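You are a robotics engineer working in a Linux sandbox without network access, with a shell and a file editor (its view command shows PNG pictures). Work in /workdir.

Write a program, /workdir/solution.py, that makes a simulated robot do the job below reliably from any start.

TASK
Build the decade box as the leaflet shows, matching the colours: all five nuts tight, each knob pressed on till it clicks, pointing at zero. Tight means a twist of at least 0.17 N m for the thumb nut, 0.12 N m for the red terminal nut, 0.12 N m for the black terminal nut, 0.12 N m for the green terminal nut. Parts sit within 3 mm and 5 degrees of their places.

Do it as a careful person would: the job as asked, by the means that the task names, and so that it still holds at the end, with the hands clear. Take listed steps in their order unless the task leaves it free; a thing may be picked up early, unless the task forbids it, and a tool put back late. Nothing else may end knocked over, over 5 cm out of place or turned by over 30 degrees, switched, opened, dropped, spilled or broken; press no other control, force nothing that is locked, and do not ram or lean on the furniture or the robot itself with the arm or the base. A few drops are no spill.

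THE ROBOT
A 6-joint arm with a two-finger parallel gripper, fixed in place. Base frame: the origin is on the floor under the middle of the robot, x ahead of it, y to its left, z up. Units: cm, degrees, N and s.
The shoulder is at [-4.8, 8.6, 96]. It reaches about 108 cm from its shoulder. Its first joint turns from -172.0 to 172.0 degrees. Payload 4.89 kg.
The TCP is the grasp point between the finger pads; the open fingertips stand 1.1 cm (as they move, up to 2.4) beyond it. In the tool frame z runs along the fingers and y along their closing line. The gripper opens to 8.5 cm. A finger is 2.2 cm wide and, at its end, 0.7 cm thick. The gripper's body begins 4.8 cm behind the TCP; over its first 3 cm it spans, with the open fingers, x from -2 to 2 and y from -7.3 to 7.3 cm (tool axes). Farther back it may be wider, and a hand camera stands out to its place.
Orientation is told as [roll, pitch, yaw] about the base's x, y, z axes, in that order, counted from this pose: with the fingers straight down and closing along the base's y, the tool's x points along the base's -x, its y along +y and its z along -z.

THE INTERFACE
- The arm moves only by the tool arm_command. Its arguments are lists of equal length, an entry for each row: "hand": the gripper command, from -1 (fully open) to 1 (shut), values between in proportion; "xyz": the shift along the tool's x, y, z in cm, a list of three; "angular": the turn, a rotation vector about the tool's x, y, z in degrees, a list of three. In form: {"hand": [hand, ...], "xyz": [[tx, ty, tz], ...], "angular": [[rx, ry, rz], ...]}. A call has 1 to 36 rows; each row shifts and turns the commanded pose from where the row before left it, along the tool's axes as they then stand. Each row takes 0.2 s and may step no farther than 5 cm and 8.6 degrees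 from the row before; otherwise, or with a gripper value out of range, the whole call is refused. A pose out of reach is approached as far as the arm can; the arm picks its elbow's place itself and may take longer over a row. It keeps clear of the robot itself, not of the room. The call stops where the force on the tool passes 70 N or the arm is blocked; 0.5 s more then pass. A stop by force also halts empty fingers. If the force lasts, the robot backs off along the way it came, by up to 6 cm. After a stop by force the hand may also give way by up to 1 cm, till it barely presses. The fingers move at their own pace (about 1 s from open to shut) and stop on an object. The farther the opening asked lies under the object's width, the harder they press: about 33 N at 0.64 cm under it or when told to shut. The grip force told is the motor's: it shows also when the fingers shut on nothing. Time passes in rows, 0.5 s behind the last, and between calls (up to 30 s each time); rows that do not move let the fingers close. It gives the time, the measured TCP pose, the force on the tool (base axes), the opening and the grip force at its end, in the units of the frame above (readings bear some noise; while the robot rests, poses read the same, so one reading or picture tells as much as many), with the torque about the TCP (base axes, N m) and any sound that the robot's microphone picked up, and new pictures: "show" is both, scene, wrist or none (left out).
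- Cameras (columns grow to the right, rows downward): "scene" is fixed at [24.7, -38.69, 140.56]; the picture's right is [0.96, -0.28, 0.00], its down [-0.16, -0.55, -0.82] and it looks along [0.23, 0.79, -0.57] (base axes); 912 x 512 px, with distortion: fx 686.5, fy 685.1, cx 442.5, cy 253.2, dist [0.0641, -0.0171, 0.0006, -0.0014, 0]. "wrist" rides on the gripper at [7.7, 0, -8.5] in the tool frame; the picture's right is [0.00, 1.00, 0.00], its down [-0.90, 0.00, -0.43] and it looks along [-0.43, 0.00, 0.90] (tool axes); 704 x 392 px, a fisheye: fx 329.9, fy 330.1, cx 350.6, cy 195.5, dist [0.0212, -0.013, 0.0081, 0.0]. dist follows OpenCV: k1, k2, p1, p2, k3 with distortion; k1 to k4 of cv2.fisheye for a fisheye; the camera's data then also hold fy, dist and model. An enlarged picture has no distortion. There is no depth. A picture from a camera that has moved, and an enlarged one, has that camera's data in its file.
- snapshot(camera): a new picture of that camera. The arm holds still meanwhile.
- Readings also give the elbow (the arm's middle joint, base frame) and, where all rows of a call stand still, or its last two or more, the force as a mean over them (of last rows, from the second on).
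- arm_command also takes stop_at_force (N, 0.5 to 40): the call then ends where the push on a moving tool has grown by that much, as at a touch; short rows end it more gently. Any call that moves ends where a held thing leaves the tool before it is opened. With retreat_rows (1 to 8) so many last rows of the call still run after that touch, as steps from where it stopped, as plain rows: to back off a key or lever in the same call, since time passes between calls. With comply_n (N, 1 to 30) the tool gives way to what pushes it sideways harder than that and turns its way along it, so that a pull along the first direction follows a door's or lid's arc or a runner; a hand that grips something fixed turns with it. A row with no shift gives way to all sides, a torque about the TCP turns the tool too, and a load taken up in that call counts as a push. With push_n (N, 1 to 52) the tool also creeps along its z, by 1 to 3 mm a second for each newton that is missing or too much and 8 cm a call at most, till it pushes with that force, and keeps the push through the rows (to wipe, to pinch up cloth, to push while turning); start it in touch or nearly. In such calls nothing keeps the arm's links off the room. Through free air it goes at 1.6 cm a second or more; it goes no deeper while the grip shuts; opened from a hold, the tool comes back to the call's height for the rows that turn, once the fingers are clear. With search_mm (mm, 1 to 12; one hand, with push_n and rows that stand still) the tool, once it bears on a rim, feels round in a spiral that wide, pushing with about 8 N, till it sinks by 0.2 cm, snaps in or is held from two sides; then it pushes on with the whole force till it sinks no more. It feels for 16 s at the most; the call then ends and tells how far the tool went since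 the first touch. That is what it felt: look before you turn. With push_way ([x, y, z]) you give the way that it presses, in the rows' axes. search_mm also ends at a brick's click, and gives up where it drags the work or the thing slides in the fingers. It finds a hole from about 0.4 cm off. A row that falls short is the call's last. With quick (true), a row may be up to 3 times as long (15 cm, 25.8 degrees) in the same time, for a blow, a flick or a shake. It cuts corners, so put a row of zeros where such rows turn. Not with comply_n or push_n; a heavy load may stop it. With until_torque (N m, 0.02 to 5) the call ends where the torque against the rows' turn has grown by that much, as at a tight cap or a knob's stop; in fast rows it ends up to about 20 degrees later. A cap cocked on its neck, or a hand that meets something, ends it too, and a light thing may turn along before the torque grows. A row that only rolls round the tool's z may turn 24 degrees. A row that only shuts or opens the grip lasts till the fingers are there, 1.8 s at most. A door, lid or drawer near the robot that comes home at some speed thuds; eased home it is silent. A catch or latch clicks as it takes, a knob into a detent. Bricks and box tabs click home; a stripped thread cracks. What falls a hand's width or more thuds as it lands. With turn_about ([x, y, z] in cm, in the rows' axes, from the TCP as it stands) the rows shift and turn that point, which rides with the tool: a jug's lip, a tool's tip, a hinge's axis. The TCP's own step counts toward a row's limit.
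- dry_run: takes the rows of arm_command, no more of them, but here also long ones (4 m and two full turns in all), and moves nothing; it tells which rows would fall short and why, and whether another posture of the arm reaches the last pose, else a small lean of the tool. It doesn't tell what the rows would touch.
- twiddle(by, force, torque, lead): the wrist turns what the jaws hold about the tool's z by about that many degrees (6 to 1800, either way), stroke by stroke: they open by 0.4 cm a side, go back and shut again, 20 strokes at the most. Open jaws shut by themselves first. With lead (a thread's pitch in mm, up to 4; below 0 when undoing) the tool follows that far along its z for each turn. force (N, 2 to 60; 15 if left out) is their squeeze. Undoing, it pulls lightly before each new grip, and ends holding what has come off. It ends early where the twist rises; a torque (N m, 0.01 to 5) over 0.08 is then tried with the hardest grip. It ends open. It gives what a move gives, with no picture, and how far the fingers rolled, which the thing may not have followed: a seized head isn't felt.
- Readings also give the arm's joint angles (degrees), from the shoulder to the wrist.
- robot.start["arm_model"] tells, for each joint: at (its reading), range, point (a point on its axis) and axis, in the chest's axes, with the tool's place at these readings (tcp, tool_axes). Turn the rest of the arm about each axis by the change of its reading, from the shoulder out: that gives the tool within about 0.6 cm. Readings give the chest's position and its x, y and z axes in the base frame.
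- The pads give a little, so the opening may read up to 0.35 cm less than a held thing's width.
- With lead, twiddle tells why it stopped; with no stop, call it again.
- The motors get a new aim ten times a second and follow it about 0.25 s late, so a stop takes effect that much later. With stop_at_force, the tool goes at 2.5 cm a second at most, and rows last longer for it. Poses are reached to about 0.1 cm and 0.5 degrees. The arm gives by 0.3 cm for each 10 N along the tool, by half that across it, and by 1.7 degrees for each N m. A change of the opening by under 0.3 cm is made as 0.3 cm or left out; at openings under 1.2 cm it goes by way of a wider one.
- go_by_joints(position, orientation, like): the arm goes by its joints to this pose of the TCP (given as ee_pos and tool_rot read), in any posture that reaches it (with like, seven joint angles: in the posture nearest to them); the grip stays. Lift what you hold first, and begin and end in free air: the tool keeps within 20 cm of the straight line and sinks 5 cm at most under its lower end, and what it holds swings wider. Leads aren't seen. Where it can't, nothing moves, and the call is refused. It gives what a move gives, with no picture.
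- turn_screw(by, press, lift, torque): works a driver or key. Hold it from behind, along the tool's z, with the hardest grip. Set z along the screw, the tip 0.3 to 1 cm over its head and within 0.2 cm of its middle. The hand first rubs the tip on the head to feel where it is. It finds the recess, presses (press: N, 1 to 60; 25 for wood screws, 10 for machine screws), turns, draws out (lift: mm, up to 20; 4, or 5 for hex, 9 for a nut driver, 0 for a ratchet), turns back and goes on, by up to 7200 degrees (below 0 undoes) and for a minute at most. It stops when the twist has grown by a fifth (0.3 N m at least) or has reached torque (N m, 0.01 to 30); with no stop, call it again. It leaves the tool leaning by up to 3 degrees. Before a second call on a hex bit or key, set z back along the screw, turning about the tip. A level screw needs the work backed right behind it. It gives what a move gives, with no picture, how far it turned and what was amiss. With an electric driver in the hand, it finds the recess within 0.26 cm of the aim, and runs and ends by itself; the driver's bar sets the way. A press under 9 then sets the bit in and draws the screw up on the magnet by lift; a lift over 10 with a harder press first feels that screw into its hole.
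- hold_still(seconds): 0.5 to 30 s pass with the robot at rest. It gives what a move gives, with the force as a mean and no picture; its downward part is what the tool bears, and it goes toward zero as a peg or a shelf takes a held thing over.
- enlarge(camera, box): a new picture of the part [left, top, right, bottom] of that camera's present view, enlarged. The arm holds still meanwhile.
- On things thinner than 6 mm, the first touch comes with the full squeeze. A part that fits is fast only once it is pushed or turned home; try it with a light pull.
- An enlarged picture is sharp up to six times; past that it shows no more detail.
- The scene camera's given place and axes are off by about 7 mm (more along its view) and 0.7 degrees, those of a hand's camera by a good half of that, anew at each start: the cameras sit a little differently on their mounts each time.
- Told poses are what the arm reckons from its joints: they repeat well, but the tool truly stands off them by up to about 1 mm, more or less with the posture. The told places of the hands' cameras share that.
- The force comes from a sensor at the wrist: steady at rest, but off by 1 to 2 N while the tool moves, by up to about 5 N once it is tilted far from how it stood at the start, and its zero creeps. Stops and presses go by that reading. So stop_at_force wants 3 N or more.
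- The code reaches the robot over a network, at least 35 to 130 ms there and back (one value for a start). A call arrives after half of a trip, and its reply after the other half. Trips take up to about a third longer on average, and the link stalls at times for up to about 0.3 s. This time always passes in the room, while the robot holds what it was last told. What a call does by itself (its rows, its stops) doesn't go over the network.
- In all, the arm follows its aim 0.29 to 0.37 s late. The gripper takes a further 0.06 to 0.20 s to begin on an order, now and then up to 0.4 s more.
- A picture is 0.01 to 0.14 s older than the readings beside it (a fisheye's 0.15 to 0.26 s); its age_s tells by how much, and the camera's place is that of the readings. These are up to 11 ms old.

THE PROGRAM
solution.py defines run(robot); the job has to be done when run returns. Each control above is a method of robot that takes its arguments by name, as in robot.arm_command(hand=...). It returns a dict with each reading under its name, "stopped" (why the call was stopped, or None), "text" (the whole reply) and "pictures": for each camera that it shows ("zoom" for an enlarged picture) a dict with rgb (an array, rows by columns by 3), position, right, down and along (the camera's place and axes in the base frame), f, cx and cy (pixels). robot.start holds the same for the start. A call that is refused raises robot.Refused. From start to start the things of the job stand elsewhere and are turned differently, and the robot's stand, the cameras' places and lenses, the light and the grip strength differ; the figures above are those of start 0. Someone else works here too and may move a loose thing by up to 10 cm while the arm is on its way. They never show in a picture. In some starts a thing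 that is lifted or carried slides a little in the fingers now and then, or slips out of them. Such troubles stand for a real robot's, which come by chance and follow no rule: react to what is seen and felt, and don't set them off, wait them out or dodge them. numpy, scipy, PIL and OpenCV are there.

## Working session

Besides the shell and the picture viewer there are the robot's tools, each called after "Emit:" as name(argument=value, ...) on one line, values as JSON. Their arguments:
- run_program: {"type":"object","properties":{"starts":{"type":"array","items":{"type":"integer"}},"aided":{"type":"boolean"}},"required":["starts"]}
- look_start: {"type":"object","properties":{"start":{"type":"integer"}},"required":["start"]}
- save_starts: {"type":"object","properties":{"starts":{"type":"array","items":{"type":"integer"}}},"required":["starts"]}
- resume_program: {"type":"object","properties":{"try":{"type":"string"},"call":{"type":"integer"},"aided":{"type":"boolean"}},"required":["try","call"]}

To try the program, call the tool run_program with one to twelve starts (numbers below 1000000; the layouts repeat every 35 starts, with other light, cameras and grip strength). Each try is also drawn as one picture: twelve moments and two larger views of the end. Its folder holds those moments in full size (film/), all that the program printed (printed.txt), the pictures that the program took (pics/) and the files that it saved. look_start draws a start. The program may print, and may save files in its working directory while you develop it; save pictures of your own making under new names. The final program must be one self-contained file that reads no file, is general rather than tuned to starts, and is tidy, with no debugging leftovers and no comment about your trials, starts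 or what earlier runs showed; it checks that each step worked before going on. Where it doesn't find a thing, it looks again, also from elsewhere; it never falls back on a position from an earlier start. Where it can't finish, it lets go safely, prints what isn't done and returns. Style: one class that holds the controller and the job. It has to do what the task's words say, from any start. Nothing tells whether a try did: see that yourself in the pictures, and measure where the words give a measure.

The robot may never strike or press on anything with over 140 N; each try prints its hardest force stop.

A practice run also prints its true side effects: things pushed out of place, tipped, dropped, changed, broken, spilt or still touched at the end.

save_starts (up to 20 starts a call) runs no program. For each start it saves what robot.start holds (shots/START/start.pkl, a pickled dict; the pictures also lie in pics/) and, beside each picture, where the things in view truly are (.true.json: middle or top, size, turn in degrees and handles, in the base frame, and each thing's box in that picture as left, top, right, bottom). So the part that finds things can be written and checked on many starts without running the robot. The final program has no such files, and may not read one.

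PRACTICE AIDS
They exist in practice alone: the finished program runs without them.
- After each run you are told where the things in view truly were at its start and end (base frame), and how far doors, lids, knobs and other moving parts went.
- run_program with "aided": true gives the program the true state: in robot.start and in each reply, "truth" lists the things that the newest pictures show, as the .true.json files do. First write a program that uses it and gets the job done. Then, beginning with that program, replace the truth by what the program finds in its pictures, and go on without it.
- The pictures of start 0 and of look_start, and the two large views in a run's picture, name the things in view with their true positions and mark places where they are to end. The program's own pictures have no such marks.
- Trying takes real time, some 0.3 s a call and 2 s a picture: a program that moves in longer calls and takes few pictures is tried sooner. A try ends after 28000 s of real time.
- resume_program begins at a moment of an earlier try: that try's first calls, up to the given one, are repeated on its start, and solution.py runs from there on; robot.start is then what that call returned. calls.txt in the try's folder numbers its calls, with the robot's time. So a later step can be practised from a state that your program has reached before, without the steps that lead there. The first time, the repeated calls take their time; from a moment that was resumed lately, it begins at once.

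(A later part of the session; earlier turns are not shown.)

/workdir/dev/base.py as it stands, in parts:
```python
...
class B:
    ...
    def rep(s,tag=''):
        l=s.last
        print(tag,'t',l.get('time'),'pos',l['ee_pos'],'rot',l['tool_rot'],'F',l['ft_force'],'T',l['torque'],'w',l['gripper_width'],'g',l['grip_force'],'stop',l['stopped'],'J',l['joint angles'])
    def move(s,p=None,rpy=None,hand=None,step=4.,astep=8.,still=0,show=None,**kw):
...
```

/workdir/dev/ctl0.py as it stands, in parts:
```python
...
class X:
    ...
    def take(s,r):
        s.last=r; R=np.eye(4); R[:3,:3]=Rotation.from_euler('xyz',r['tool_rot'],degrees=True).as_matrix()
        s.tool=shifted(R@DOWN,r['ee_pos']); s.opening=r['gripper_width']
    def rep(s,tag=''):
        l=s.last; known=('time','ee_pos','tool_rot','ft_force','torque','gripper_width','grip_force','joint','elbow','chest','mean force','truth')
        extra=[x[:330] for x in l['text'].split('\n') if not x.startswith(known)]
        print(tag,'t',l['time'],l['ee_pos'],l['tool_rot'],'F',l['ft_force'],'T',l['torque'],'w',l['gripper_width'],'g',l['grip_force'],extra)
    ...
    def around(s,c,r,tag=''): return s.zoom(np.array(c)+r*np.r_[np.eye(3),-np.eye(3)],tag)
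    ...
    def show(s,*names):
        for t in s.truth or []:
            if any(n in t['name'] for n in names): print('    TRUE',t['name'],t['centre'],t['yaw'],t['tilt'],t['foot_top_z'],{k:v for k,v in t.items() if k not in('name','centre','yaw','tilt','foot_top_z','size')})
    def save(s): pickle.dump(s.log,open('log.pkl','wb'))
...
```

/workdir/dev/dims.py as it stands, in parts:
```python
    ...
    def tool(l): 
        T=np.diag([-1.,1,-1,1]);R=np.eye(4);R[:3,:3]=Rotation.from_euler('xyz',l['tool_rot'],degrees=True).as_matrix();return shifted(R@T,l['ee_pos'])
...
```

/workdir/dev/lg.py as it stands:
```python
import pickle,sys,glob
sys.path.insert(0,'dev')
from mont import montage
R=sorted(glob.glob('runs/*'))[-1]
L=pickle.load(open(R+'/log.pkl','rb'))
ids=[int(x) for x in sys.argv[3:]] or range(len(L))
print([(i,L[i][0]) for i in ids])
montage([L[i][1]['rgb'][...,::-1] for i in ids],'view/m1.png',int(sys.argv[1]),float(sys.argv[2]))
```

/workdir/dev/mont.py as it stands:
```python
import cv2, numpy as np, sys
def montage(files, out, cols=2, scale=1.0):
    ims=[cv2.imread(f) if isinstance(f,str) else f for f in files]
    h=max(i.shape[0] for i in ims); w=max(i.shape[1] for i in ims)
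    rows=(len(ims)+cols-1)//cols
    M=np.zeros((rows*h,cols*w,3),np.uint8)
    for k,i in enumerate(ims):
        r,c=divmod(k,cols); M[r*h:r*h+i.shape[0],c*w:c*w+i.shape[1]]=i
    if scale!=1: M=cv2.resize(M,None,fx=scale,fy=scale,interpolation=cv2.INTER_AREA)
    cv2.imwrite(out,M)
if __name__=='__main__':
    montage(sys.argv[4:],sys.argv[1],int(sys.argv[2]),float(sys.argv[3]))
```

Emit:
resume_program(try="012_start0", call=174, aided=true)

```text
start 0: the program ran to its end; ended at 498 s after 76 calls; force stops 0; side effects: db head2 is still touched; picture: runs/013_start0/film.png
truly, at the start (base frame, cm): steel case middle [64.7, 39.6, 77.3], turned -90.0 degrees; red switch deck middle [64.6, 60.1, 76.7], turned -29.0 degrees; yellow switch deck middle [37.7, 38.9, 76.7], turned -62.0 degrees; green switch deck middle [45.7, 57.9, 76.7], turned 26.0 degrees; blue switch deck middle [71.8, 55.7, 76.7], turned 153.0 degrees; dial panel middle [50.2, 40.1, 76.8], turned -92.0 degrees; red terminal collar middle [38.1, 23.6, 74.6], turned -117.0 degrees; black terminal collar middle [48.2, 25.9, 74.6], turned 51.0 degrees; green terminal collar middle [37.5, 30.9, 74.6], turned 41.0 degrees; thumb nut middle [75.9, 23.5, 74.8], turned 126.0 degrees; thumb nut middle [75.6, 15.3, 74.8], turned -77.0 degrees; red terminal nut middle [65.3, 21.5, 75.0], turned -167.0 degrees; black terminal nut middle [66.7, 6.0, 75.0], turned -116.0 degrees; green terminal nut middle [54.0, 16.0, 75.0], turned 54.0 degrees; red pointer knob middle [53.9, 64.1, 74.9], turned 125.0 degrees; yellow pointer knob middle [81.4, 66.2, 74.9], turned -65.0 degrees
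truly, at the end (base frame, cm): steel case middle [64.7, 39.6, 77.3], turned -90.0 degrees; yellow switch deck middle [66.5, 41.9, 77.4], turned -90.0 degrees; green switch deck middle [66.5, 37.3, 77.4], turned -90.0 degrees; blue switch deck middle [66.5, 32.7, 77.4], turned -90.0 degrees; dial panel middle [64.7, 39.6, 79.8], turned -90.0 degrees; red terminal collar middle [38.1, 23.6, 74.6], turned -117.0 degrees; black terminal collar middle [61.5, 39.5, 79.2], turned 52.0 degrees; green terminal collar middle [37.5, 30.9, 74.6], turned 41.0 degrees; thumb nut middle [75.9, 23.5, 74.8], turned 126.0 degrees; thumb nut middle [61.1, 30.5, 79.4], turned -106.0 degrees; red terminal nut middle [65.3, 21.5, 75.0], turned -167.0 degrees; black terminal nut middle [61.5, 39.6, 81.4], turned -116.0 degrees; green terminal nut middle [54.0, 16.0, 75.0], turned 54.0 degrees; red pointer knob middle [66.9, 46.5, 79.7], turned -90.0 degrees; yellow pointer knob middle [81.4, 66.2, 74.9], turned -65.0 degrees; green pointer knob middle [39.7, 64.0, 74.9], turned -18.0 degrees
-90.0 0 [74.7, 80.0] {}
    TRUE red terminal collar [38.1, 23.6, 74.6] -117.0 0 [74.0, 75.2] {}
    TRUE red terminal nut [65.3, 21.5, 75.0] -167.0 0 [74.0, 76.1] {}
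    TRUE red pointer knob [67.0, 46.5, 79.8] -90.0 0 [78.9, 80.7] {}
press t 449.8 [66.98, 46.53, 81.62] [-0.1, 0.0, -179.5] F [-0.1, -0.7, 4.6] T [0.02, 0.08, 0.0] w 2.5 g 32.6 []
 foot [-6.923  2.184  4.87 ]
press t 451.4 [66.99, 46.54, 81.61] [-0.1, 0.1, -179.5] F [-1.1, -1.2, 8.9] T [0.02, 0.09, 0.01] w 2.5 g 33.1 []
 foot [-6.933  2.199  4.86 ]
press t 453.1 [66.99, 46.55, 81.6] [-0.1, 0.1, -179.5] F [-1.7, -1.4, 12.5] T [-0.01, 0.15, 0.01] w 2.5 g 32.7 []
 foot [-6.943  2.199  4.85 ]
press t 454.7 [66.99, 46.53, 81.59] [-0.2, 0.2, -179.5] F [-2.3, -0.3, 16.2] T [0.03, 0.13, 0.0] w 2.5 g 32.8 []
 foot [-6.927  2.204  4.84 ]
press t 456.3 [66.96, 46.55, 81.5] [-0.2, 0.2, -179.5] F [-3.5, -0.8, 18.1] T [0.02, 0.16, 0.01] w 2.5 g 32.9 ['heard: snap']
 foot [-6.948  2.174  4.75 ]
press t 458.0 [66.97, 46.56, 81.48] [-0.2, 0.3, -179.5] F [-4.3, -1.4, 21.8] T [0.01, 0.12, 0.02] w 2.5 g 32.6 []
 foot [-6.957  2.189  4.73 ]
press t 459.6 [67.02, 46.55, 81.31] [-0.2, 0.3, -179.5] F [-4.1, -1.2, 21.5] T [0.01, 0.11, 0.02] w 2.5 g 32.8 []
 foot [-6.947  2.239  4.56 ]
    TRUE red switch deck [66.6, 46.5, 77.4] -90.0 0 [74.7, 80.0] {}
    TRUE red terminal collar [38.1, 23.6, 74.6] -117.0 0 [74.0, 75.2] {}
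    TRUE red terminal nut [65.3, 21.5, 75.0] -167.0 0 [74.0, 76.1] {}
    TRUE red pointer knob [66.9, 46.5, 79.7] -90.0 0 [78.8, 80.5] {}
nut [66.734  5.94  74.   ] -0.0 0.9133858267716536
grip t 477.2 [66.66, 5.91, 77.27] [-0.1, -0.3, 0.1] F [0.4, -0.4, 1.4] T [0.07, 0.07, 0.03] w 1.79 g 32.4 []
grasped [ 0.008 -0.047  0.   ] [ 0.  0. -0.] 0.8375
grasped6 [ 0.039 -0.048 -0.04 ] [-0.09   0.084  0.   ] 0.8607594936708861
panel [64.775 39.637 78.4  ] -90.07966063176191 0.823394495412844
held [-0.006 -0.039  0.   ] [-0.  0.  0.] 0.8227848101265823
held6 [-0.002 -0.029 -0.016] [ 0.3   0.32 -0.  ] 0.7974683544303798
   settled 3 [ 0.026  0.029 -0.04 ] [ 0.002 -0.3   -0.4  ]
touch t 497.8 [61.41, 39.59, 83.59] [-0.1, 0.0, 0.5] F [0.5, -0.2, 1.0] T [0.07, 0.11, 0.02] w 1.79 g 32.6 ["stopped in row 10: the force on the tool changed by as much as was asked; the commanded pose now lies on the row's line, as far along as the tool got"]
 foot [-0.002 -3.263  6.32 ]
    TRUE black terminal collar [61.5, 39.5, 79.2] 52.0 0 [78.6, 79.8] {}
    TRUE black terminal nut [61.5, 39.6, 81.4] -116.0 0 [80.3, 82.4] {}
```

```bash
cd /workdir; cat runs/013_start0/printed.txt | cut -c1-400
```

```text
{}
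collar [48.256 25.89  74.   ] -0.0 0.9661016949152542
grip t 399.2 [48.29, 25.89, 76.66] [0.0, 0.1, -0.1] F [0.4, 0.1, 0.7] T [-0.02, 0.05, 0.01] w 1.87 g 32.6 []
grasped [-0.009 -0.028  0.   ] [ 0.  0. -0.] 0.9615384615384616
grasped6 [ 0.026 -0.007 -0.045] [ 1.295 -0.171  0.   ] 0.9868421052631579
panel [64.776 39.649 78.4  ] -90.03103042121231 0.865296803652968
held [-0.001 -0.032 -0.   ] [-0. -0.  0.] 0.9113924050632911
held6 [ 0.025 -0.022 -0.056] [ 0.653  1.267 -0.   ] 0.9324324324324325
   settled 3 [ 0.014  0.013 -0.   ] [ 0.001  0.3   -0.   ]
touch t 422.5 [61.62, 39.59, 81.27] [0.0, -0.3, -0.1] F [0.6, 0.1, 1.0] T [-0.02, 0.04, 0.01] w 1.87 g 33.4 ["stopped in row 27: the force on the tool changed by as much as was asked; the commanded pose now lies on the row's line, as far along as the tool got"]
 foot [-0.006 -3.125  4.61 ]
    TRUE black terminal collar [61.5, 39.6, 79.3] 52.0 1 [78.6, 79.9] {}
    TRUE black terminal nut [66.7, 6.0, 75.0] -116.0 0 [74.0, 76.1] {}
knob [53.994 64.218 74.   ] 124.72488750926664 0.9487179487179487
grip t 434.8 [53.91, 64.16, 76.75] [-0.1, 0.0, 34.9] F [0.6, -0.3, 0.9] T [0.03, 0.08, 0.01] w 2.5 g 33.1 []
grasped [-0.023  0.105  0.   ] [-0.     0.     0.005] 0.8761061946902655
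grasped6 [-0.02   0.134  0.029] [ 0.2   -0.103  0.011] 0.875
panel [64.743 39.646 78.4  ] -90.02883501925645 0.8290993071593533
held [0.036 0.11  0.   ] [0.    0.    0.029] 0.8846153846153846
held6 [ 0.043  0.107 -0.   ] [-0.184 -0.31  -0.14 ] 0.8854961832061069
   settled 0 [-0.004  0.007  0.01 ] [ 0.1    0.001 -0.025]
touch t 448.0 [66.97, 46.52, 81.63] [0.0, 0.0, -179.5] F [0.5, -0.4, 1.2] T [0.03, 0.05, 0.0] w 2.5 g 33.1 ["stopped in row 17: the force on the tool changed by as much as was asked; the commanded pose now lies on the row's line, as far along as the tool got"]
 foot [-6.908  2.174  4.88 ]
    TRUE red switch deck [66.6, 46.5, 77.4] -90.0 0 [74.7, 80.0] {}
    TRUE red terminal collar [38.1, 23.6, 74.6] -117.0 0 [74.0, 75.2] {}
    TRUE red terminal nut [65.3, 21.5, 75.0] -167.0 0 [74.0, 76.1] {}
    TRUE red pointer knob [67.0, 46.5, 79.8] -90.0 0 [78.9, 80.7] {}
press t 449.8 [66.98, 46.53, 81.62] [-0.1, 0.0, -179.5] F [-0.1, -0.7, 4.6] T [0.02, 0.08, 0.0] w 2.5 g 32.6 []
 foot [-6.923  2.184  4.87 ]
press t 451.4 [66.99, 46.54, 81.61] [-0.1, 0.1, -179.5] F [-1.1, -1.2, 8.9] T [0.02, 0.09, 0.01] w 2.5 g 33.1 []
 foot [-6.933  2.199  4.86 ]
press t 453.1 [66.99, 46.55, 81.6] [-0.1, 0.1, -179.5] F [-1.7, -1.4, 12.5] T [-0.01, 0.15, 0.01] w 2.5 g 32.7 []
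 foot [-6.943  2.199  4.85 ]
press t 454.7 [66.99, 46.53, 81.59] [-0.2, 0.2, -179.5] F [-2.3, -0.3, 16.2] T [0.03, 0.13, 0.0] w 2.5 g 32.8 []
 foot [-6.927  2.204  4.84 ]
press t 456.3 [66.96, 46.55, 81.5] [-0.2, 0.2, -179.5] F [-3.5, -0.8, 18.1] T [0.02, 0.16, 0.01] w 2.5 g 32.9 ['heard: snap']
 foot [-6.948  2.174  4.75 ]
press t 458.0 [66.97, 46.56, 81.48] [-0.2, 0.3, -179.5] F [-4.3, -1.4, 21.8] T [0.01, 0.12, 0.02] w 2.5 g 32.6 []
 foot [-6.957  2.189  4.73 ]
press t 459.6 [67.02, 46.55, 81.31] [-0.2, 0.3, -179.5] F [-4.1, -1.2, 21.5] T [0.01, 0.11, 0.02] w 2.5 g 32.8 []
 foot [-6.947  2.239  4.56 ]
    TRUE red switch deck [66.6, 46.5, 77.4] -90.0 0 [74.7, 80.0] {}
    TRUE red terminal collar [38.1, 23.6, 74.6] -117.0 0 [74.0, 75.2] {}
    TRUE red terminal nut [65.3, 21.5, 75.0] -167.0 0 [74.0, 76.1] {}
    TRUE red pointer knob [66.9, 46.5, 79.7] -90.0 0 [78.8, 80.5] {}
nut [66.734  5.94  74.   ] -0.0 0.9133858267716536
grip t 477.2 [66.66, 5.91, 77.27] [-0.1, -0.3, 0.1] F [0.4, -0.4, 1.4] T [0.07, 0.07, 0.03] w 1.79 g 32.4 []
grasped [ 0.008 -0.047  0.   ] [ 0.  0. -0.] 0.8375
grasped6 [ 0.039 -0.048 -0.04 ] [-0.09   0.084  0.   ] 0.8607594936708861
panel [64.775 39.637 78.4  ] -90.07966063176191 0.823394495412844
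held [-0.006 -0.039  0.   ] [-0.  0.  0.] 0.8227848101265823
held6 [-0.002 -0.029 -0.016] [ 0.3   0.32 -0.  ] 0.7974683544303798
   settled 3 [ 0.026  0.029 -0.04 ] [ 0.002 -0.3   -0.4  ]
touch t 497.8 [61.41, 39.59, 83.59] [-0.1, 0.0, 0.5] F [0.5, -0.2, 1.0] T [0.07, 0.11, 0.02] w 1.79 g 32.6 ["stopped in row 10: the force on the tool changed by as much as was asked; the commanded pose now lies on the row's line, as far along as the tool got"]
 foot [-0.002 -3.263  6.32 ]
    TRUE black terminal collar [61.5, 39.5, 79.2] 52.0 0 [78.6, 79.8] {}
    TRUE black terminal nut [61.5, 39.6, 81.4] -116.0 0 [80.3, 82.4] {}
```

```bash
cd /workdir
python3 -c "
import pickle
s=pickle.load(open('shots/0/start.pkl','rb'));print(s['arm_model'])"; tail -3 runs/013_start0/calls.txt; python3 dev/lg.py 4 0.55
```

```text
{'at': [51.42, -2.18, 0.0, 111.81, 109.69, 90.0, 51.38], 'range': [[-170.0, 170.0], [-95.0, 112.0], [0.0, 0.0], [2.0, 164.0], [-66.0, 273.0], [-170.0, 170.0], [-175.0, 175.0]], 'point': [[6.0, 0.0, 0.0], [-4.79, 8.61, 0.0], [-4.79, 8.61, 0.0], [4.45, -0.83, 42.47], [27.47, 28.04, 29.3], [17.54, 35.96, 29.3], [23.78, 43.78, 19.31]], 'axis': [[0.0, 0.0, 1.0], [-0.7818, 0.6235, 0.0], [0.0, 0.0, 0.0], [-0.7818, 0.6235, 0.0], [0.7818, -0.6235, 0.0], [-0.6235, -0.7818, -0.0009], [0.0006, 0.0007, -1.0]], 'slides': [False, False, False, False, False, False, False], 'tcp': [23.79, 43.79, 5.1], 'tool_axes': [[-1.0, -0.0007, -0.0006], [-0.0007, 1.0, 0.0007], [0.0006, 0.0007, -1.0]]}
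248 495.3 s arm_command
249 497.8 s arm_command
250 497.8 s enlarge
[(0, 'collar'), (1, 'grasped'), (2, 'panel'), (3, 'held'), (4, 'touch'), (5, 'knob'), (6, 'grasped'), (7, 'panel'), (8, 'held'), (9, 'touch'), (10, 'done'), (11, 'nut'), (12, 'grasped'), (13, 'panel'), (14, 'held'), (15, 'touch')]
```

View /workdir/view/m1.png

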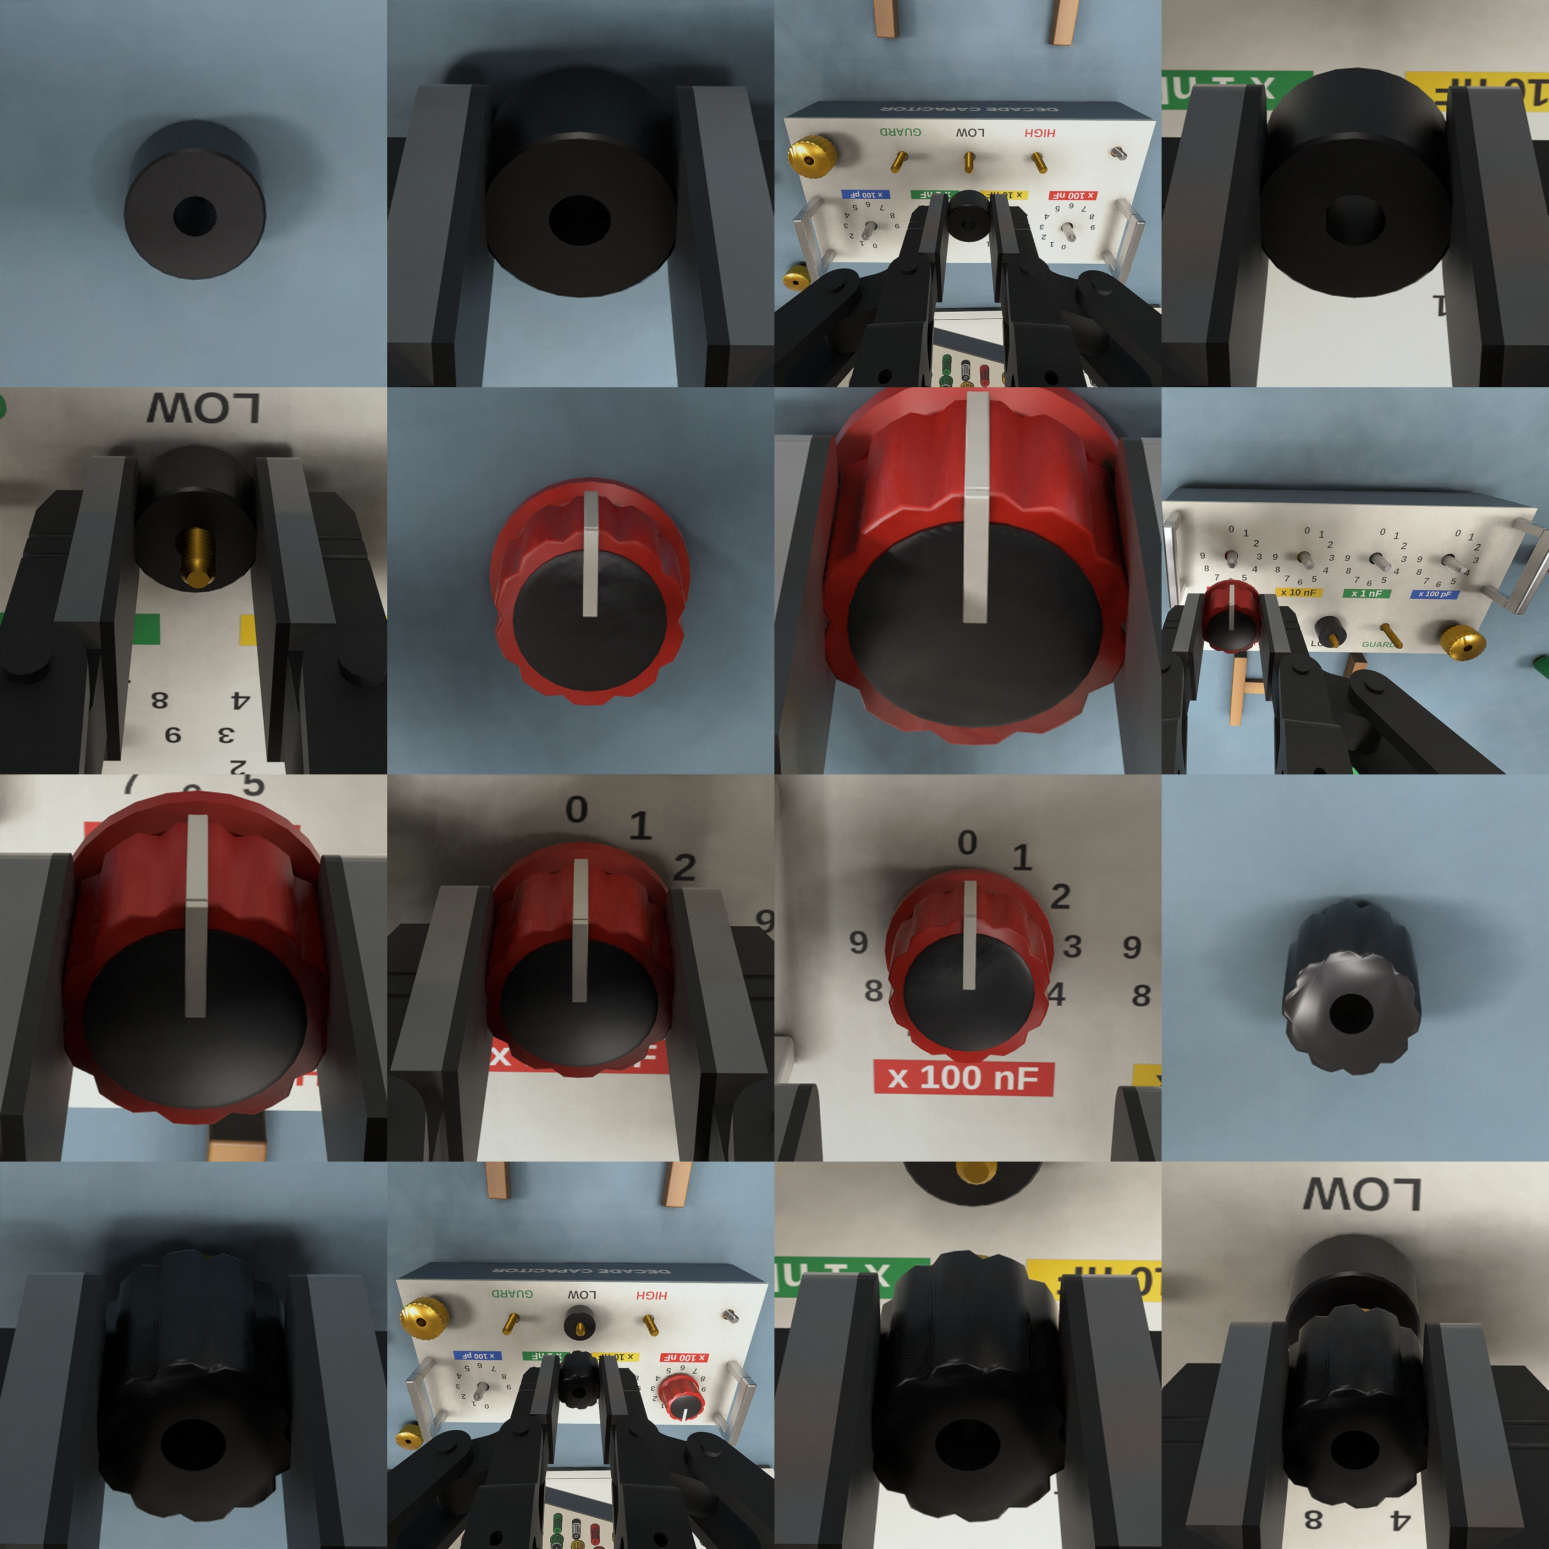

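```bash
cd /workdir; cat > dev/e10.py <<'EOF'
def run(robot):
    s=X(robot)
    try: go(s)
    finally: s.save()
def go(s):
    import time; print('wall',time.time())
    s.take(s.robot.hold_still(seconds=0.5)); s.aim=s.tool.copy()
    c=s.tool[:3,3].copy(); total=0
    def cmd(hand,xyz,ang,**o): s.take(s.robot.arm_command(hand=hand,xyz=xyz,angular=ang,**o))
    op=1-2*2.5/8.5
    for k in range(12):
        j=s.last['joint angles'][6]; by=160-j; n=int(np.ceil(by/23.5))
        cmd([1]*n,[[0,0,0.08*by/n/360]]*n,[[0,0,by/n]]*n,until_torque=0.08); total+=s.last['joint angles'][6]-j; s.rep('stroke %d %.0f'%(k,total))
        if s.last['stopped']: break
        j=s.last['joint angles'][6]; by=-160-j; n=int(np.ceil(-by/23.5))
        cmd([op]+[op]*n+[1],[[0,0,0]]*(n+2),[[0,0,0]]+[[0,0,by/n]]*n+[[0,0,0]]); s.rep('back')
    s.around(c,3,'stopped'); s.show('black','case')
    print('wall',time.time())
    if s.last['joint angles'][6]>60:
        by=-120; n=6; cmd([op]+[op]*n+[1],[[0,0,0]]*(n+2),[[0,0,0]]+[[0,0,by/n]]*n+[[0,0,0]]); s.rep('back')
    for k in range(14):
        cmd([1]*4,[[0,0,0]]*4,[[0,0,2]]*2+[[0,0,0]]*2); s.rep('more')
        if k%3==2: s.around(c,3,'more'); s.show('black terminal nut','case')
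    print('wall',time.time())
EOF
cat dev/vision.py dev/ctl0.py dev/e10.py > solution.py
```

```text
(no output)
```

Emit:
resume_program(try="013_start0", call=249, aided=true)

```text
start 0: the program ran to its end; ended at 582 s after 35 calls; force stops 0; side effects: db head2 is still touched; picture: runs/014_start0/film.png
truly, at the start (base frame, cm): steel case middle [64.7, 39.6, 77.3], turned -90.0 degrees; red switch deck middle [64.6, 60.1, 76.7], turned -29.0 degrees; yellow switch deck middle [37.7, 38.9, 76.7], turned -62.0 degrees; green switch deck middle [45.7, 57.9, 76.7], turned 26.0 degrees; blue switch deck middle [71.8, 55.7, 76.7], turned 153.0 degrees; dial panel middle [50.2, 40.1, 76.8], turned -92.0 degrees; red terminal collar middle [38.1, 23.6, 74.6], turned -117.0 degrees; black terminal collar middle [48.2, 25.9, 74.6], turned 51.0 degrees; green terminal collar middle [37.5, 30.9, 74.6], turned 41.0 degrees; thumb nut middle [75.9, 23.5, 74.8], turned 126.0 degrees; thumb nut middle [75.6, 15.3, 74.8], turned -77.0 degrees; red terminal nut middle [65.3, 21.5, 75.0], turned -167.0 degrees; black terminal nut middle [66.7, 6.0, 75.0], turned -116.0 degrees; green terminal nut middle [54.0, 16.0, 75.0], turned 54.0 degrees; red pointer knob middle [53.9, 64.1, 74.9], turned 125.0 degrees; yellow pointer knob middle [81.4, 66.2, 74.9], turned -65.0 degrees
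truly, at the end (base frame, cm): steel case middle [64.7, 39.6, 77.3], turned -90.0 degrees; yellow switch deck middle [66.5, 41.9, 77.4], turned -90.0 degrees; green switch deck middle [66.5, 37.3, 77.4], turned -90.0 degrees; blue switch deck middle [66.5, 32.7, 77.4], turned -90.0 degrees; dial panel middle [64.7, 39.6, 79.8], turned -90.0 degrees; red terminal collar middle [38.1, 23.6, 74.6], turned -117.0 degrees; black terminal collar middle [61.5, 39.5, 79.2], turned 52.0 degrees; green terminal collar middle [37.5, 30.9, 74.6], turned 41.0 degrees; thumb nut middle [75.9, 23.5, 74.8], turned 126.0 degrees; thumb nut middle [61.1, 30.5, 79.4], turned -106.0 degrees; red terminal nut middle [65.3, 21.5, 75.0], turned -167.0 degrees; black terminal nut middle [61.5, 39.6, 80.9], turned -140.0 degrees; green terminal nut middle [54.0, 16.0, 75.0], turned 54.0 degrees; red pointer knob middle [66.9, 46.5, 79.7], turned -90.0 degrees; yellow pointer knob middle [81.4, 66.2, 74.9], turned -65.0 degrees; green pointer knob middle [39.7, 64.0, 74.9], turned -18.0 degrees
82.69] [-0.2, 0.1, 85.3] F [0.5, -0.6, 0.4] T [0.06, 0.08, -0.05] w 1.76 g 32.6 ['stopped in row 6: the torque grew by the amount asked; the commanded pose is now the measured one']
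    TRUE steel case [64.7, 39.6, 77.3] -90.0 0 [74.0, 80.7] {}
    TRUE black terminal collar [61.5, 39.5, 79.2] 52.0 0 [78.6, 79.8] {}
    TRUE black terminal nut [61.5, 39.6, 80.9] -108.0 0 [79.8, 81.9] {}
wall 1798296898.4767103
more t 562.9 [61.46, 39.6, 82.69] [-0.2, 0.1, 81.4] F [2.4, -0.1, 0.6] T [0.03, 0.14, 0.0] w 1.76 g 32.6 []
more t 564.4 [61.46, 39.6, 82.69] [-0.2, 0.1, 77.3] F [0.3, -0.2, 0.5] T [0.09, 0.07, 0.03] w 1.76 g 32.3 []
more t 565.8 [61.46, 39.6, 82.69] [-0.3, 0.0, 73.4] F [0.6, 0.8, 0.4] T [-0.08, 0.0, 0.03] w 1.76 g 32.2 []
    TRUE steel case [64.7, 39.6, 77.3] -90.0 0 [74.0, 80.7] {}
    TRUE black terminal nut [61.5, 39.6, 80.9] -120.0 0 [79.8, 81.9] {}
more t 567.3 [61.46, 39.6, 82.68] [-0.3, 0.1, 69.5] F [0.4, 0.4, 0.7] T [-0.01, 0.15, 0.05] w 1.76 g 32.8 []
more t 568.8 [61.47, 39.6, 82.68] [-0.1, 0.2, 65.4] F [1.4, -0.2, 0.3] T [0.15, 0.19, 0.08] w 1.76 g 32.9 []
more t 570.2 [61.47, 39.6, 82.68] [-0.1, 0.2, 61.5] F [-0.5, -0.3, 1.5] T [0.02, -0.01, 0.06] w 1.76 g 33.2 []
    TRUE steel case [64.7, 39.6, 77.3] -90.0 0 [74.0, 80.7] {}
    TRUE black terminal nut [61.5, 39.6, 80.9] -128.0 0 [79.8, 81.9] {}
more t 571.7 [61.47, 39.6, 82.68] [-0.1, 0.2, 57.6] F [1.7, -0.1, 0.2] T [0.1, 0.19, 0.06] w 1.76 g 32.6 []
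more t 573.2 [61.47, 39.6, 82.68] [0.0, 0.2, 53.3] F [1.0, 0.3, 0.4] T [-0.04, 0.08, 0.1] w 1.79 g 32.9 []
more t 574.6 [61.47, 39.6, 82.68] [0.0, 0.2, 49.5] F [1.1, -0.8, 0.3] T [0.22, 0.17, 0.07] w 1.79 g 33.0 []
    TRUE steel case [64.7, 39.6, 77.3] -90.0 0 [74.0, 80.7] {}
    TRUE black terminal nut [61.5, 39.6, 80.9] -135.0 0 [79.8, 81.9] {}
more t 576.2 [61.48, 39.6, 82.68] [0.0, 0.2, 45.6] F [0.7, 0.5, 0.5] T [-0.02, 0.06, 0.11] w 1.79 g 32.9 []
more t 577.6 [61.48, 39.6, 82.68] [-0.1, 0.2, 41.3] F [-0.5, -0.7, 1.6] T [0.17, 0.12, 0.11] w 1.79 g 32.6 []
more t 579.0 [61.47, 39.61, 82.68] [-0.2, 0.0, 37.6] F [1.5, -0.2, 0.5] T [0.1, 0.21, 0.09] w 1.79 g 32.6 []
    TRUE steel case [64.7, 39.6, 77.3] -90.0 0 [74.0, 80.7] {}
    TRUE black terminal nut [61.5, 39.6, 80.9] -139.0 0 [79.8, 81.9] {}
more t 580.6 [61.48, 39.61, 82.68] [-0.1, 0.0, 33.3] F [1.0, 0.6, 0.0] T [0.1, 0.18, 0.09] w 1.76 g 33.3 []
more t 582.0 [61.48, 39.61, 82.68] [-0.1, 0.0, 29.5] F [-0.5, -0.9, 2.5] T [0.25, 0.1, 0.12] w 1.76 g 32.7 []
wall 1798296992.9943116
```

```bash
cd /workdir; cat runs/014_start0/printed.txt | cut -c1-400
```

```text
wall 1798296713.4072015
stroke 0 137 t 500.7 [61.52, 39.62, 83.56] [0.0, 0.2, -136.4] F [1.6, 2.6, 0.1] T [0.04, 0.01, 0.01] w 1.79 g 32.5 []
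back t 505.7 [61.49, 39.58, 83.53] [-0.1, 0.0, -175.3] F [0.4, 2.2, 0.5] T [0.12, 0.04, 0.02] w 1.76 g 32.8 []
stroke 1 458 t 509.6 [61.48, 39.61, 83.46] [0.1, 0.0, -136.4] F [0.0, -0.4, 3.7] T [0.08, 0.01, 0.03] w 1.76 g 33.4 []
back t 514.8 [61.46, 39.6, 83.41] [0.0, -0.1, -175.5] F [0.2, -1.0, 0.8] T [0.05, 0.01, 0.0] w 1.79 g 33.2 []
stroke 2 778 t 518.2 [61.45, 39.59, 83.34] [0.1, 0.0, -136.1] F [0.4, -0.4, 3.4] T [0.06, 0.08, 0.03] w 1.76 g 32.8 []
back t 523.1 [61.46, 39.6, 83.22] [0.1, 0.1, -175.3] F [0.2, 1.3, 0.8] T [0.08, 0.03, -0.01] w 1.79 g 33.2 []
stroke 3 1099 t 528.1 [61.47, 39.6, 83.17] [0.0, 0.0, -136.2] F [0.3, -0.2, 3.1] T [-0.02, 0.02, 0.03] w 1.79 g 32.7 []
back t 533.0 [61.45, 39.6, 83.13] [0.0, 0.0, -175.1] F [0.5, -0.4, 0.1] T [0.04, 0.06, 0.0] w 1.79 g 32.8 []
stroke 4 1421 t 537.2 [61.46, 39.59, 83.06] [0.0, -0.1, -136.3] F [0.7, -0.6, 3.3] T [0.06, 0.07, 0.05] w 1.79 g 33.1 []
back t 542.2 [61.53, 39.61, 82.95] [0.2, 0.4, -175.8] F [0.6, 2.0, 0.4] T [0.05, 0.08, 0.01] w 1.76 g 33.1 []
stroke 5 1740 t 545.7 [61.5, 39.64, 82.88] [0.0, 0.3, -135.7] F [0.8, 2.4, 0.5] T [-0.01, -0.04, 0.0] w 1.76 g 32.7 []
back t 550.5 [61.48, 39.6, 82.85] [0.0, 0.1, -175.9] F [-0.1, 2.9, 0.6] T [0.12, 0.04, 0.0] w 1.76 g 32.8 []
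stroke 6 2060 t 554.8 [61.47, 39.62, 82.78] [0.0, 0.2, -136.0] F [-0.1, 0.3, 3.6] T [0.03, 0.0, 0.01] w 1.76 g 33.0 []
back t 559.6 [61.45, 39.59, 82.71] [-0.2, 0.1, -175.8] F [0.7, 2.3, 0.4] T [0.08, 0.08, 0.01] w 1.79 g 32.9 []
stroke 7 2160 t 561.4 [61.46, 39.6, 82.69] [-0.2, 0.1, 85.3] F [0.5, -0.6, 0.4] T [0.06, 0.08, -0.05] w 1.76 g 32.6 ['stopped in row 6: the torque grew by the amount asked; the commanded pose is now the measured one']
    TRUE steel case [64.7, 39.6, 77.3] -90.0 0 [74.0, 80.7] {}
    TRUE black terminal collar [61.5, 39.5, 79.2] 52.0 0 [78.6, 79.8] {}
    TRUE black terminal nut [61.5, 39.6, 80.9] -108.0 0 [79.8, 81.9] {}
wall 1798296898.4767103
more t 562.9 [61.46, 39.6, 82.69] [-0.2, 0.1, 81.4] F [2.4, -0.1, 0.6] T [0.03, 0.14, 0.0] w 1.76 g 32.6 []
more t 564.4 [61.46, 39.6, 82.69] [-0.2, 0.1, 77.3] F [0.3, -0.2, 0.5] T [0.09, 0.07, 0.03] w 1.76 g 32.3 []
more t 565.8 [61.46, 39.6, 82.69] [-0.3, 0.0, 73.4] F [0.6, 0.8, 0.4] T [-0.08, 0.0, 0.03] w 1.76 g 32.2 []
    TRUE steel case [64.7, 39.6, 77.3] -90.0 0 [74.0, 80.7] {}
    TRUE black terminal nut [61.5, 39.6, 80.9] -120.0 0 [79.8, 81.9] {}
more t 567.3 [61.46, 39.6, 82.68] [-0.3, 0.1, 69.5] F [0.4, 0.4, 0.7] T [-0.01, 0.15, 0.05] w 1.76 g 32.8 []
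more t 568.8 [61.47, 39.6, 82.68] [-0.1, 0.2, 65.4] F [1.4, -0.2, 0.3] T [0.15, 0.19, 0.08] w 1.76 g 32.9 []
more t 570.2 [61.47, 39.6, 82.68] [-0.1, 0.2, 61.5] F [-0.5, -0.3, 1.5] T [0.02, -0.01, 0.06] w 1.76 g 33.2 []
    TRUE steel case [64.7, 39.6, 77.3] -90.0 0 [74.0, 80.7] {}
    TRUE black terminal nut [61.5, 39.6, 80.9] -128.0 0 [79.8, 81.9] {}
more t 571.7 [61.47, 39.6, 82.68] [-0.1, 0.2, 57.6] F [1.7, -0.1, 0.2] T [0.1, 0.19, 0.06] w 1.76 g 32.6 []
more t 573.2 [61.47, 39.6, 82.68] [0.0, 0.2, 53.3] F [1.0, 0.3, 0.4] T [-0.04, 0.08, 0.1] w 1.79 g 32.9 []
more t 574.6 [61.47, 39.6, 82.68] [0.0, 0.2, 49.5] F [1.1, -0.8, 0.3] T [0.22, 0.17, 0.07] w 1.79 g 33.0 []
    TRUE steel case [64.7, 39.6, 77.3] -90.0 0 [74.0, 80.7] {}
    TRUE black terminal nut [61.5, 39.6, 80.9] -135.0 0 [79.8, 81.9] {}
more t 576.2 [61.48, 39.6, 82.68] [0.0, 0.2, 45.6] F [0.7, 0.5, 0.5] T [-0.02, 0.06, 0.11] w 1.79 g 32.9 []
more t 577.6 [61.48, 39.6, 82.68] [-0.1, 0.2, 41.3] F [-0.5, -0.7, 1.6] T [0.17, 0.12, 0.11] w 1.79 g 32.6 []
more t 579.0 [61.47, 39.61, 82.68] [-0.2, 0.0, 37.6] F [1.5, -0.2, 0.5] T [0.1, 0.21, 0.09] w 1.79 g 32.6 []
    TRUE steel case [64.7, 39.6, 77.3] -90.0 0 [74.0, 80.7] {}
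    TRUE black terminal nut [61.5, 39.6, 80.9] -139.0 0 [79.8, 81.9] {}
more t 580.6 [61.48, 39.61, 82.68] [-0.1, 0.0, 33.3] F [1.0, 0.6, 0.0] T [0.1, 0.18, 0.09] w 1.76 g 33.3 []
more t 582.0 [61.48, 39.61, 82.68] [-0.1, 0.0, 29.5] F [-0.5, -0.9, 2.5] T [0.25, 0.1, 0.12] w 1.76 g 32.7 []
wall 1798296992.9943116
```

```bash
cd /workdir
tail -3 runs/014_start0/calls.txt; cat > dev/e11.py <<'EOF'
def run(robot):
    s=X(robot)
    try: go(s)
    finally: s.save()
def go(s):
    import time; print('wall',time.time())
    s.take(s.robot.hold_still(seconds=0.5)); s.aim=s.tool.copy(); c=s.tool[:3,3].copy()
    def cmd(hand,xyz,ang,**o): s.take(s.robot.arm_command(hand=hand,xyz=xyz,angular=ang,**o))
    op=1-2*2.5/8.5
    def truth():
        s.around(c,3,'x'); s.show('black terminal nut','case')
    def back(by):
        n=int(np.ceil(abs(by)/23.5)); cmd([op]+[op]*n+[1],[[0,0,0]]*(n+2),[[0,0,0]]+[[0,0,by/n]]*n+[[0,0,0]]); s.rep('back')
    back(-100)
    for tq in (0.12,0.14,0.16,0.18,0.21):
        cmd([1]*12,[[0,0,0]]*12,[[0,0,5]]*12,until_torque=tq); s.rep('until %.2f'%tq); truth()
        back(-160-s.last['joint angles'][6]+100)
    s.take(s.robot.twiddle(by=90,force=15,torque=0.2,lead=0.8)); s.rep('twiddle'); truth()
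    print('wall',time.time())
EOF
cat dev/vision.py dev/ctl0.py dev/e11.py > solution.py
```

```text
282 579.1 s enlarge
283 580.6 s arm_command
284 582.0 s arm_command
```

Emit:
resume_program(try="014_start0", call=284, aided=true)

```text
start 0: the program ran to its end; ended at 614 s after 19 calls; force stops 0; side effects: none; picture: runs/015_start0/film.png
truly, at the start (base frame, cm): steel case middle [64.7, 39.6, 77.3], turned -90.0 degrees; red switch deck middle [64.6, 60.1, 76.7], turned -29.0 degrees; yellow switch deck middle [37.7, 38.9, 76.7], turned -62.0 degrees; green switch deck middle [45.7, 57.9, 76.7], turned 26.0 degrees; blue switch deck middle [71.8, 55.7, 76.7], turned 153.0 degrees; dial panel middle [50.2, 40.1, 76.8], turned -92.0 degrees; red terminal collar middle [38.1, 23.6, 74.6], turned -117.0 degrees; black terminal collar middle [48.2, 25.9, 74.6], turned 51.0 degrees; green terminal collar middle [37.5, 30.9, 74.6], turned 41.0 degrees; thumb nut middle [75.9, 23.5, 74.8], turned 126.0 degrees; thumb nut middle [75.6, 15.3, 74.8], turned -77.0 degrees; red terminal nut middle [65.3, 21.5, 75.0], turned -167.0 degrees; black terminal nut middle [66.7, 6.0, 75.0], turned -116.0 degrees; green terminal nut middle [54.0, 16.0, 75.0], turned 54.0 degrees; red pointer knob middle [53.9, 64.1, 74.9], turned 125.0 degrees; yellow pointer knob middle [81.4, 66.2, 74.9], turned -65.0 degrees
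truly, at the end (base frame, cm): steel case middle [64.7, 39.6, 77.3], turned -90.0 degrees; yellow switch deck middle [66.5, 41.9, 77.4], turned -90.0 degrees; green switch deck middle [66.5, 37.3, 77.4], turned -90.0 degrees; blue switch deck middle [66.5, 32.7, 77.4], turned -90.0 degrees; dial panel middle [64.7, 39.6, 79.8], turned -90.0 degrees; red terminal collar middle [38.1, 23.6, 74.6], turned -117.0 degrees; black terminal collar middle [61.5, 39.5, 79.2], turned 52.0 degrees; green terminal collar middle [37.5, 30.9, 74.6], turned 41.0 degrees; thumb nut middle [75.9, 23.5, 74.8], turned 126.0 degrees; thumb nut middle [61.1, 30.5, 79.4], turned -106.0 degrees; red terminal nut middle [65.3, 21.5, 75.0], turned -167.0 degrees; black terminal nut middle [61.5, 39.6, 80.9], turned -139.0 degrees; green terminal nut middle [54.0, 16.0, 75.0], turned 54.0 degrees; red pointer knob middle [66.9, 46.5, 79.7], turned -90.0 degrees; yellow pointer knob middle [81.4, 66.2, 74.9], turned -65.0 degrees; green pointer knob middle [39.7, 64.0, 74.9], turned -18.0 degrees
; the commanded pose is now the measured one']
    TRUE steel case [64.7, 39.6, 77.3] -90.0 0 [74.0, 80.7] {}
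    TRUE black terminal nut [61.5, 39.6, 80.9] -139.0 0 [79.8, 81.9] {}
back t 590.0 [61.47, 39.59, 82.7] [0.0, -0.1, 84.5] F [1.1, 0.2, 0.0] T [0.05, 0.08, -0.02] w 1.79 g 32.4 []
until 0.14 t 590.9 [61.47, 39.59, 82.7] [0.0, -0.1, 83.6] F [0.6, -0.3, 0.8] T [0.0, 0.1, -0.2] w 1.79 g 32.7 ['stopped in row 2: the torque grew by the amount asked; the commanded pose is now the measured one']
    TRUE steel case [64.7, 39.6, 77.3] -90.0 0 [74.0, 80.7] {}
    TRUE black terminal nut [61.5, 39.6, 80.9] -139.0 0 [79.8, 81.9] {}
back t 592.8 [61.47, 39.59, 82.71] [0.0, -0.1, 84.6] F [-0.5, 0.1, 2.1] T [-0.08, 0.12, 0.04] w 1.79 g 32.8 []
until 0.16 t 593.7 [61.47, 39.59, 82.71] [0.0, -0.1, 83.3] F [0.3, 0.0, 0.3] T [0.04, 0.04, -0.16] w 1.79 g 32.7 ['stopped in row 2: the torque grew by the amount asked; the commanded pose is now the measured one']
    TRUE steel case [64.7, 39.6, 77.3] -90.0 0 [74.0, 80.7] {}
    TRUE black terminal nut [61.5, 39.6, 80.9] -139.0 0 [79.8, 81.9] {}
back t 595.6 [61.47, 39.6, 82.71] [0.0, -0.1, 84.6] F [1.2, 0.1, 0.4] T [0.04, -0.05, -0.06] w 1.79 g 32.8 []
until 0.18 t 596.6 [61.47, 39.6, 82.71] [0.0, -0.1, 81.8] F [1.8, -0.2, 0.4] T [0.05, 0.22, -0.18] w 1.79 g 32.7 ['stopped in row 3: the torque grew by the amount asked; the commanded pose is now the measured one']
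    TRUE steel case [64.7, 39.6, 77.3] -90.0 0 [74.0, 80.7] {}
    TRUE black terminal nut [61.5, 39.6, 80.9] -137.0 0 [79.8, 81.9] {}
back t 598.4 [61.47, 39.6, 82.72] [0.0, -0.1, 84.6] F [1.7, 0.0, 0.4] T [0.05, 0.21, -0.04] w 1.79 g 33.0 []
until 0.21 t 599.5 [61.47, 39.61, 82.72] [-0.1, -0.1, 78.2] F [0.5, -0.5, 0.6] T [0.03, 0.12, -0.17] w 1.76 g 33.1 ['stopped in row 3: the torque grew by the amount asked; the commanded pose is now the measured one']
    TRUE steel case [64.7, 39.6, 77.3] -90.0 0 [74.0, 80.7] {}
    TRUE black terminal nut [61.5, 39.6, 80.9] -137.0 0 [79.8, 81.9] {}
back t 602.0 [61.47, 39.61, 82.73] [0.0, -0.1, 84.3] F [1.8, 0.6, 0.3] T [0.07, 0.19, 0.01] w 1.79 g 32.7 []
twiddle t 613.8 [61.47, 39.62, 82.73] [-0.1, -0.1, 72.8] F [0.8, -0.2, 0.8] T [0.02, 0.08, 0.02] w 2.69 g 0.0 ['fingers rolled: 1.0', 'strokes: 2', 'stopped: the twist at the wrist rose to the torque asked for']
    TRUE steel case [64.7, 39.6, 77.3] -90.0 0 [74.0, 80.7] {}
    TRUE black terminal nut [61.5, 39.6, 80.9] -139.0 0 [79.8, 81.9] {}
wall 1798297573.7847648
```

```bash
cd /workdir; cat runs/015_start0/printed.txt | cut -c1-400
```

```text
wall 1798297456.5763028
back t 586.5 [61.47, 39.59, 82.69] [0.0, 0.0, 129.4] F [-0.1, -1.0, 0.3] T [-0.09, 0.1, 0.02] w 1.79 g 32.3 []
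until 0.12 t 587.4 [61.47, 39.59, 82.69] [0.0, 0.0, 128.2] F [0.3, -0.6, 0.3] T [0.09, 0.06, -0.19] w 1.79 g 33.3 ['stopped in row 2: the torque grew by the amount asked; the commanded pose is now the measured one']
    TRUE steel case [64.7, 39.6, 77.3] -90.0 0 [74.0, 80.7] {}
    TRUE black terminal nut [61.5, 39.6, 80.9] -139.0 0 [79.8, 81.9] {}
back t 590.0 [61.47, 39.59, 82.7] [0.0, -0.1, 84.5] F [1.1, 0.2, 0.0] T [0.05, 0.08, -0.02] w 1.79 g 32.4 []
until 0.14 t 590.9 [61.47, 39.59, 82.7] [0.0, -0.1, 83.6] F [0.6, -0.3, 0.8] T [0.0, 0.1, -0.2] w 1.79 g 32.7 ['stopped in row 2: the torque grew by the amount asked; the commanded pose is now the measured one']
    TRUE steel case [64.7, 39.6, 77.3] -90.0 0 [74.0, 80.7] {}
    TRUE black terminal nut [61.5, 39.6, 80.9] -139.0 0 [79.8, 81.9] {}
back t 592.8 [61.47, 39.59, 82.71] [0.0, -0.1, 84.6] F [-0.5, 0.1, 2.1] T [-0.08, 0.12, 0.04] w 1.79 g 32.8 []
until 0.16 t 593.7 [61.47, 39.59, 82.71] [0.0, -0.1, 83.3] F [0.3, 0.0, 0.3] T [0.04, 0.04, -0.16] w 1.79 g 32.7 ['stopped in row 2: the torque grew by the amount asked; the commanded pose is now the measured one']
    TRUE steel case [64.7, 39.6, 77.3] -90.0 0 [74.0, 80.7] {}
    TRUE black terminal nut [61.5, 39.6, 80.9] -139.0 0 [79.8, 81.9] {}
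back t 595.6 [61.47, 39.6, 82.71] [0.0, -0.1, 84.6] F [1.2, 0.1, 0.4] T [0.04, -0.05, -0.06] w 1.79 g 32.8 []
until 0.18 t 596.6 [61.47, 39.6, 82.71] [0.0, -0.1, 81.8] F [1.8, -0.2, 0.4] T [0.05, 0.22, -0.18] w 1.79 g 32.7 ['stopped in row 3: the torque grew by the amount asked; the commanded pose is now the measured one']
    TRUE steel case [64.7, 39.6, 77.3] -90.0 0 [74.0, 80.7] {}
    TRUE black terminal nut [61.5, 39.6, 80.9] -137.0 0 [79.8, 81.9] {}
back t 598.4 [61.47, 39.6, 82.72] [0.0, -0.1, 84.6] F [1.7, 0.0, 0.4] T [0.05, 0.21, -0.04] w 1.79 g 33.0 []
until 0.21 t 599.5 [61.47, 39.61, 82.72] [-0.1, -0.1, 78.2] F [0.5, -0.5, 0.6] T [0.03, 0.12, -0.17] w 1.76 g 33.1 ['stopped in row 3: the torque grew by the amount asked; the commanded pose is now the measured one']
    TRUE steel case [64.7, 39.6, 77.3] -90.0 0 [74.0, 80.7] {}
    TRUE black terminal nut [61.5, 39.6, 80.9] -137.0 0 [79.8, 81.9] {}
back t 602.0 [61.47, 39.61, 82.73] [0.0, -0.1, 84.3] F [1.8, 0.6, 0.3] T [0.07, 0.19, 0.01] w 1.79 g 32.7 []
twiddle t 613.8 [61.47, 39.62, 82.73] [-0.1, -0.1, 72.8] F [0.8, -0.2, 0.8] T [0.02, 0.08, 0.02] w 2.69 g 0.0 ['fingers rolled: 1.0', 'strokes: 2', 'stopped: the twist at the wrist rose to the torque asked for']
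    TRUE steel case [64.7, 39.6, 77.3] -90.0 0 [74.0, 80.7] {}
    TRUE black terminal nut [61.5, 39.6, 80.9] -139.0 0 [79.8, 81.9] {}
wall 1798297573.7847648
```

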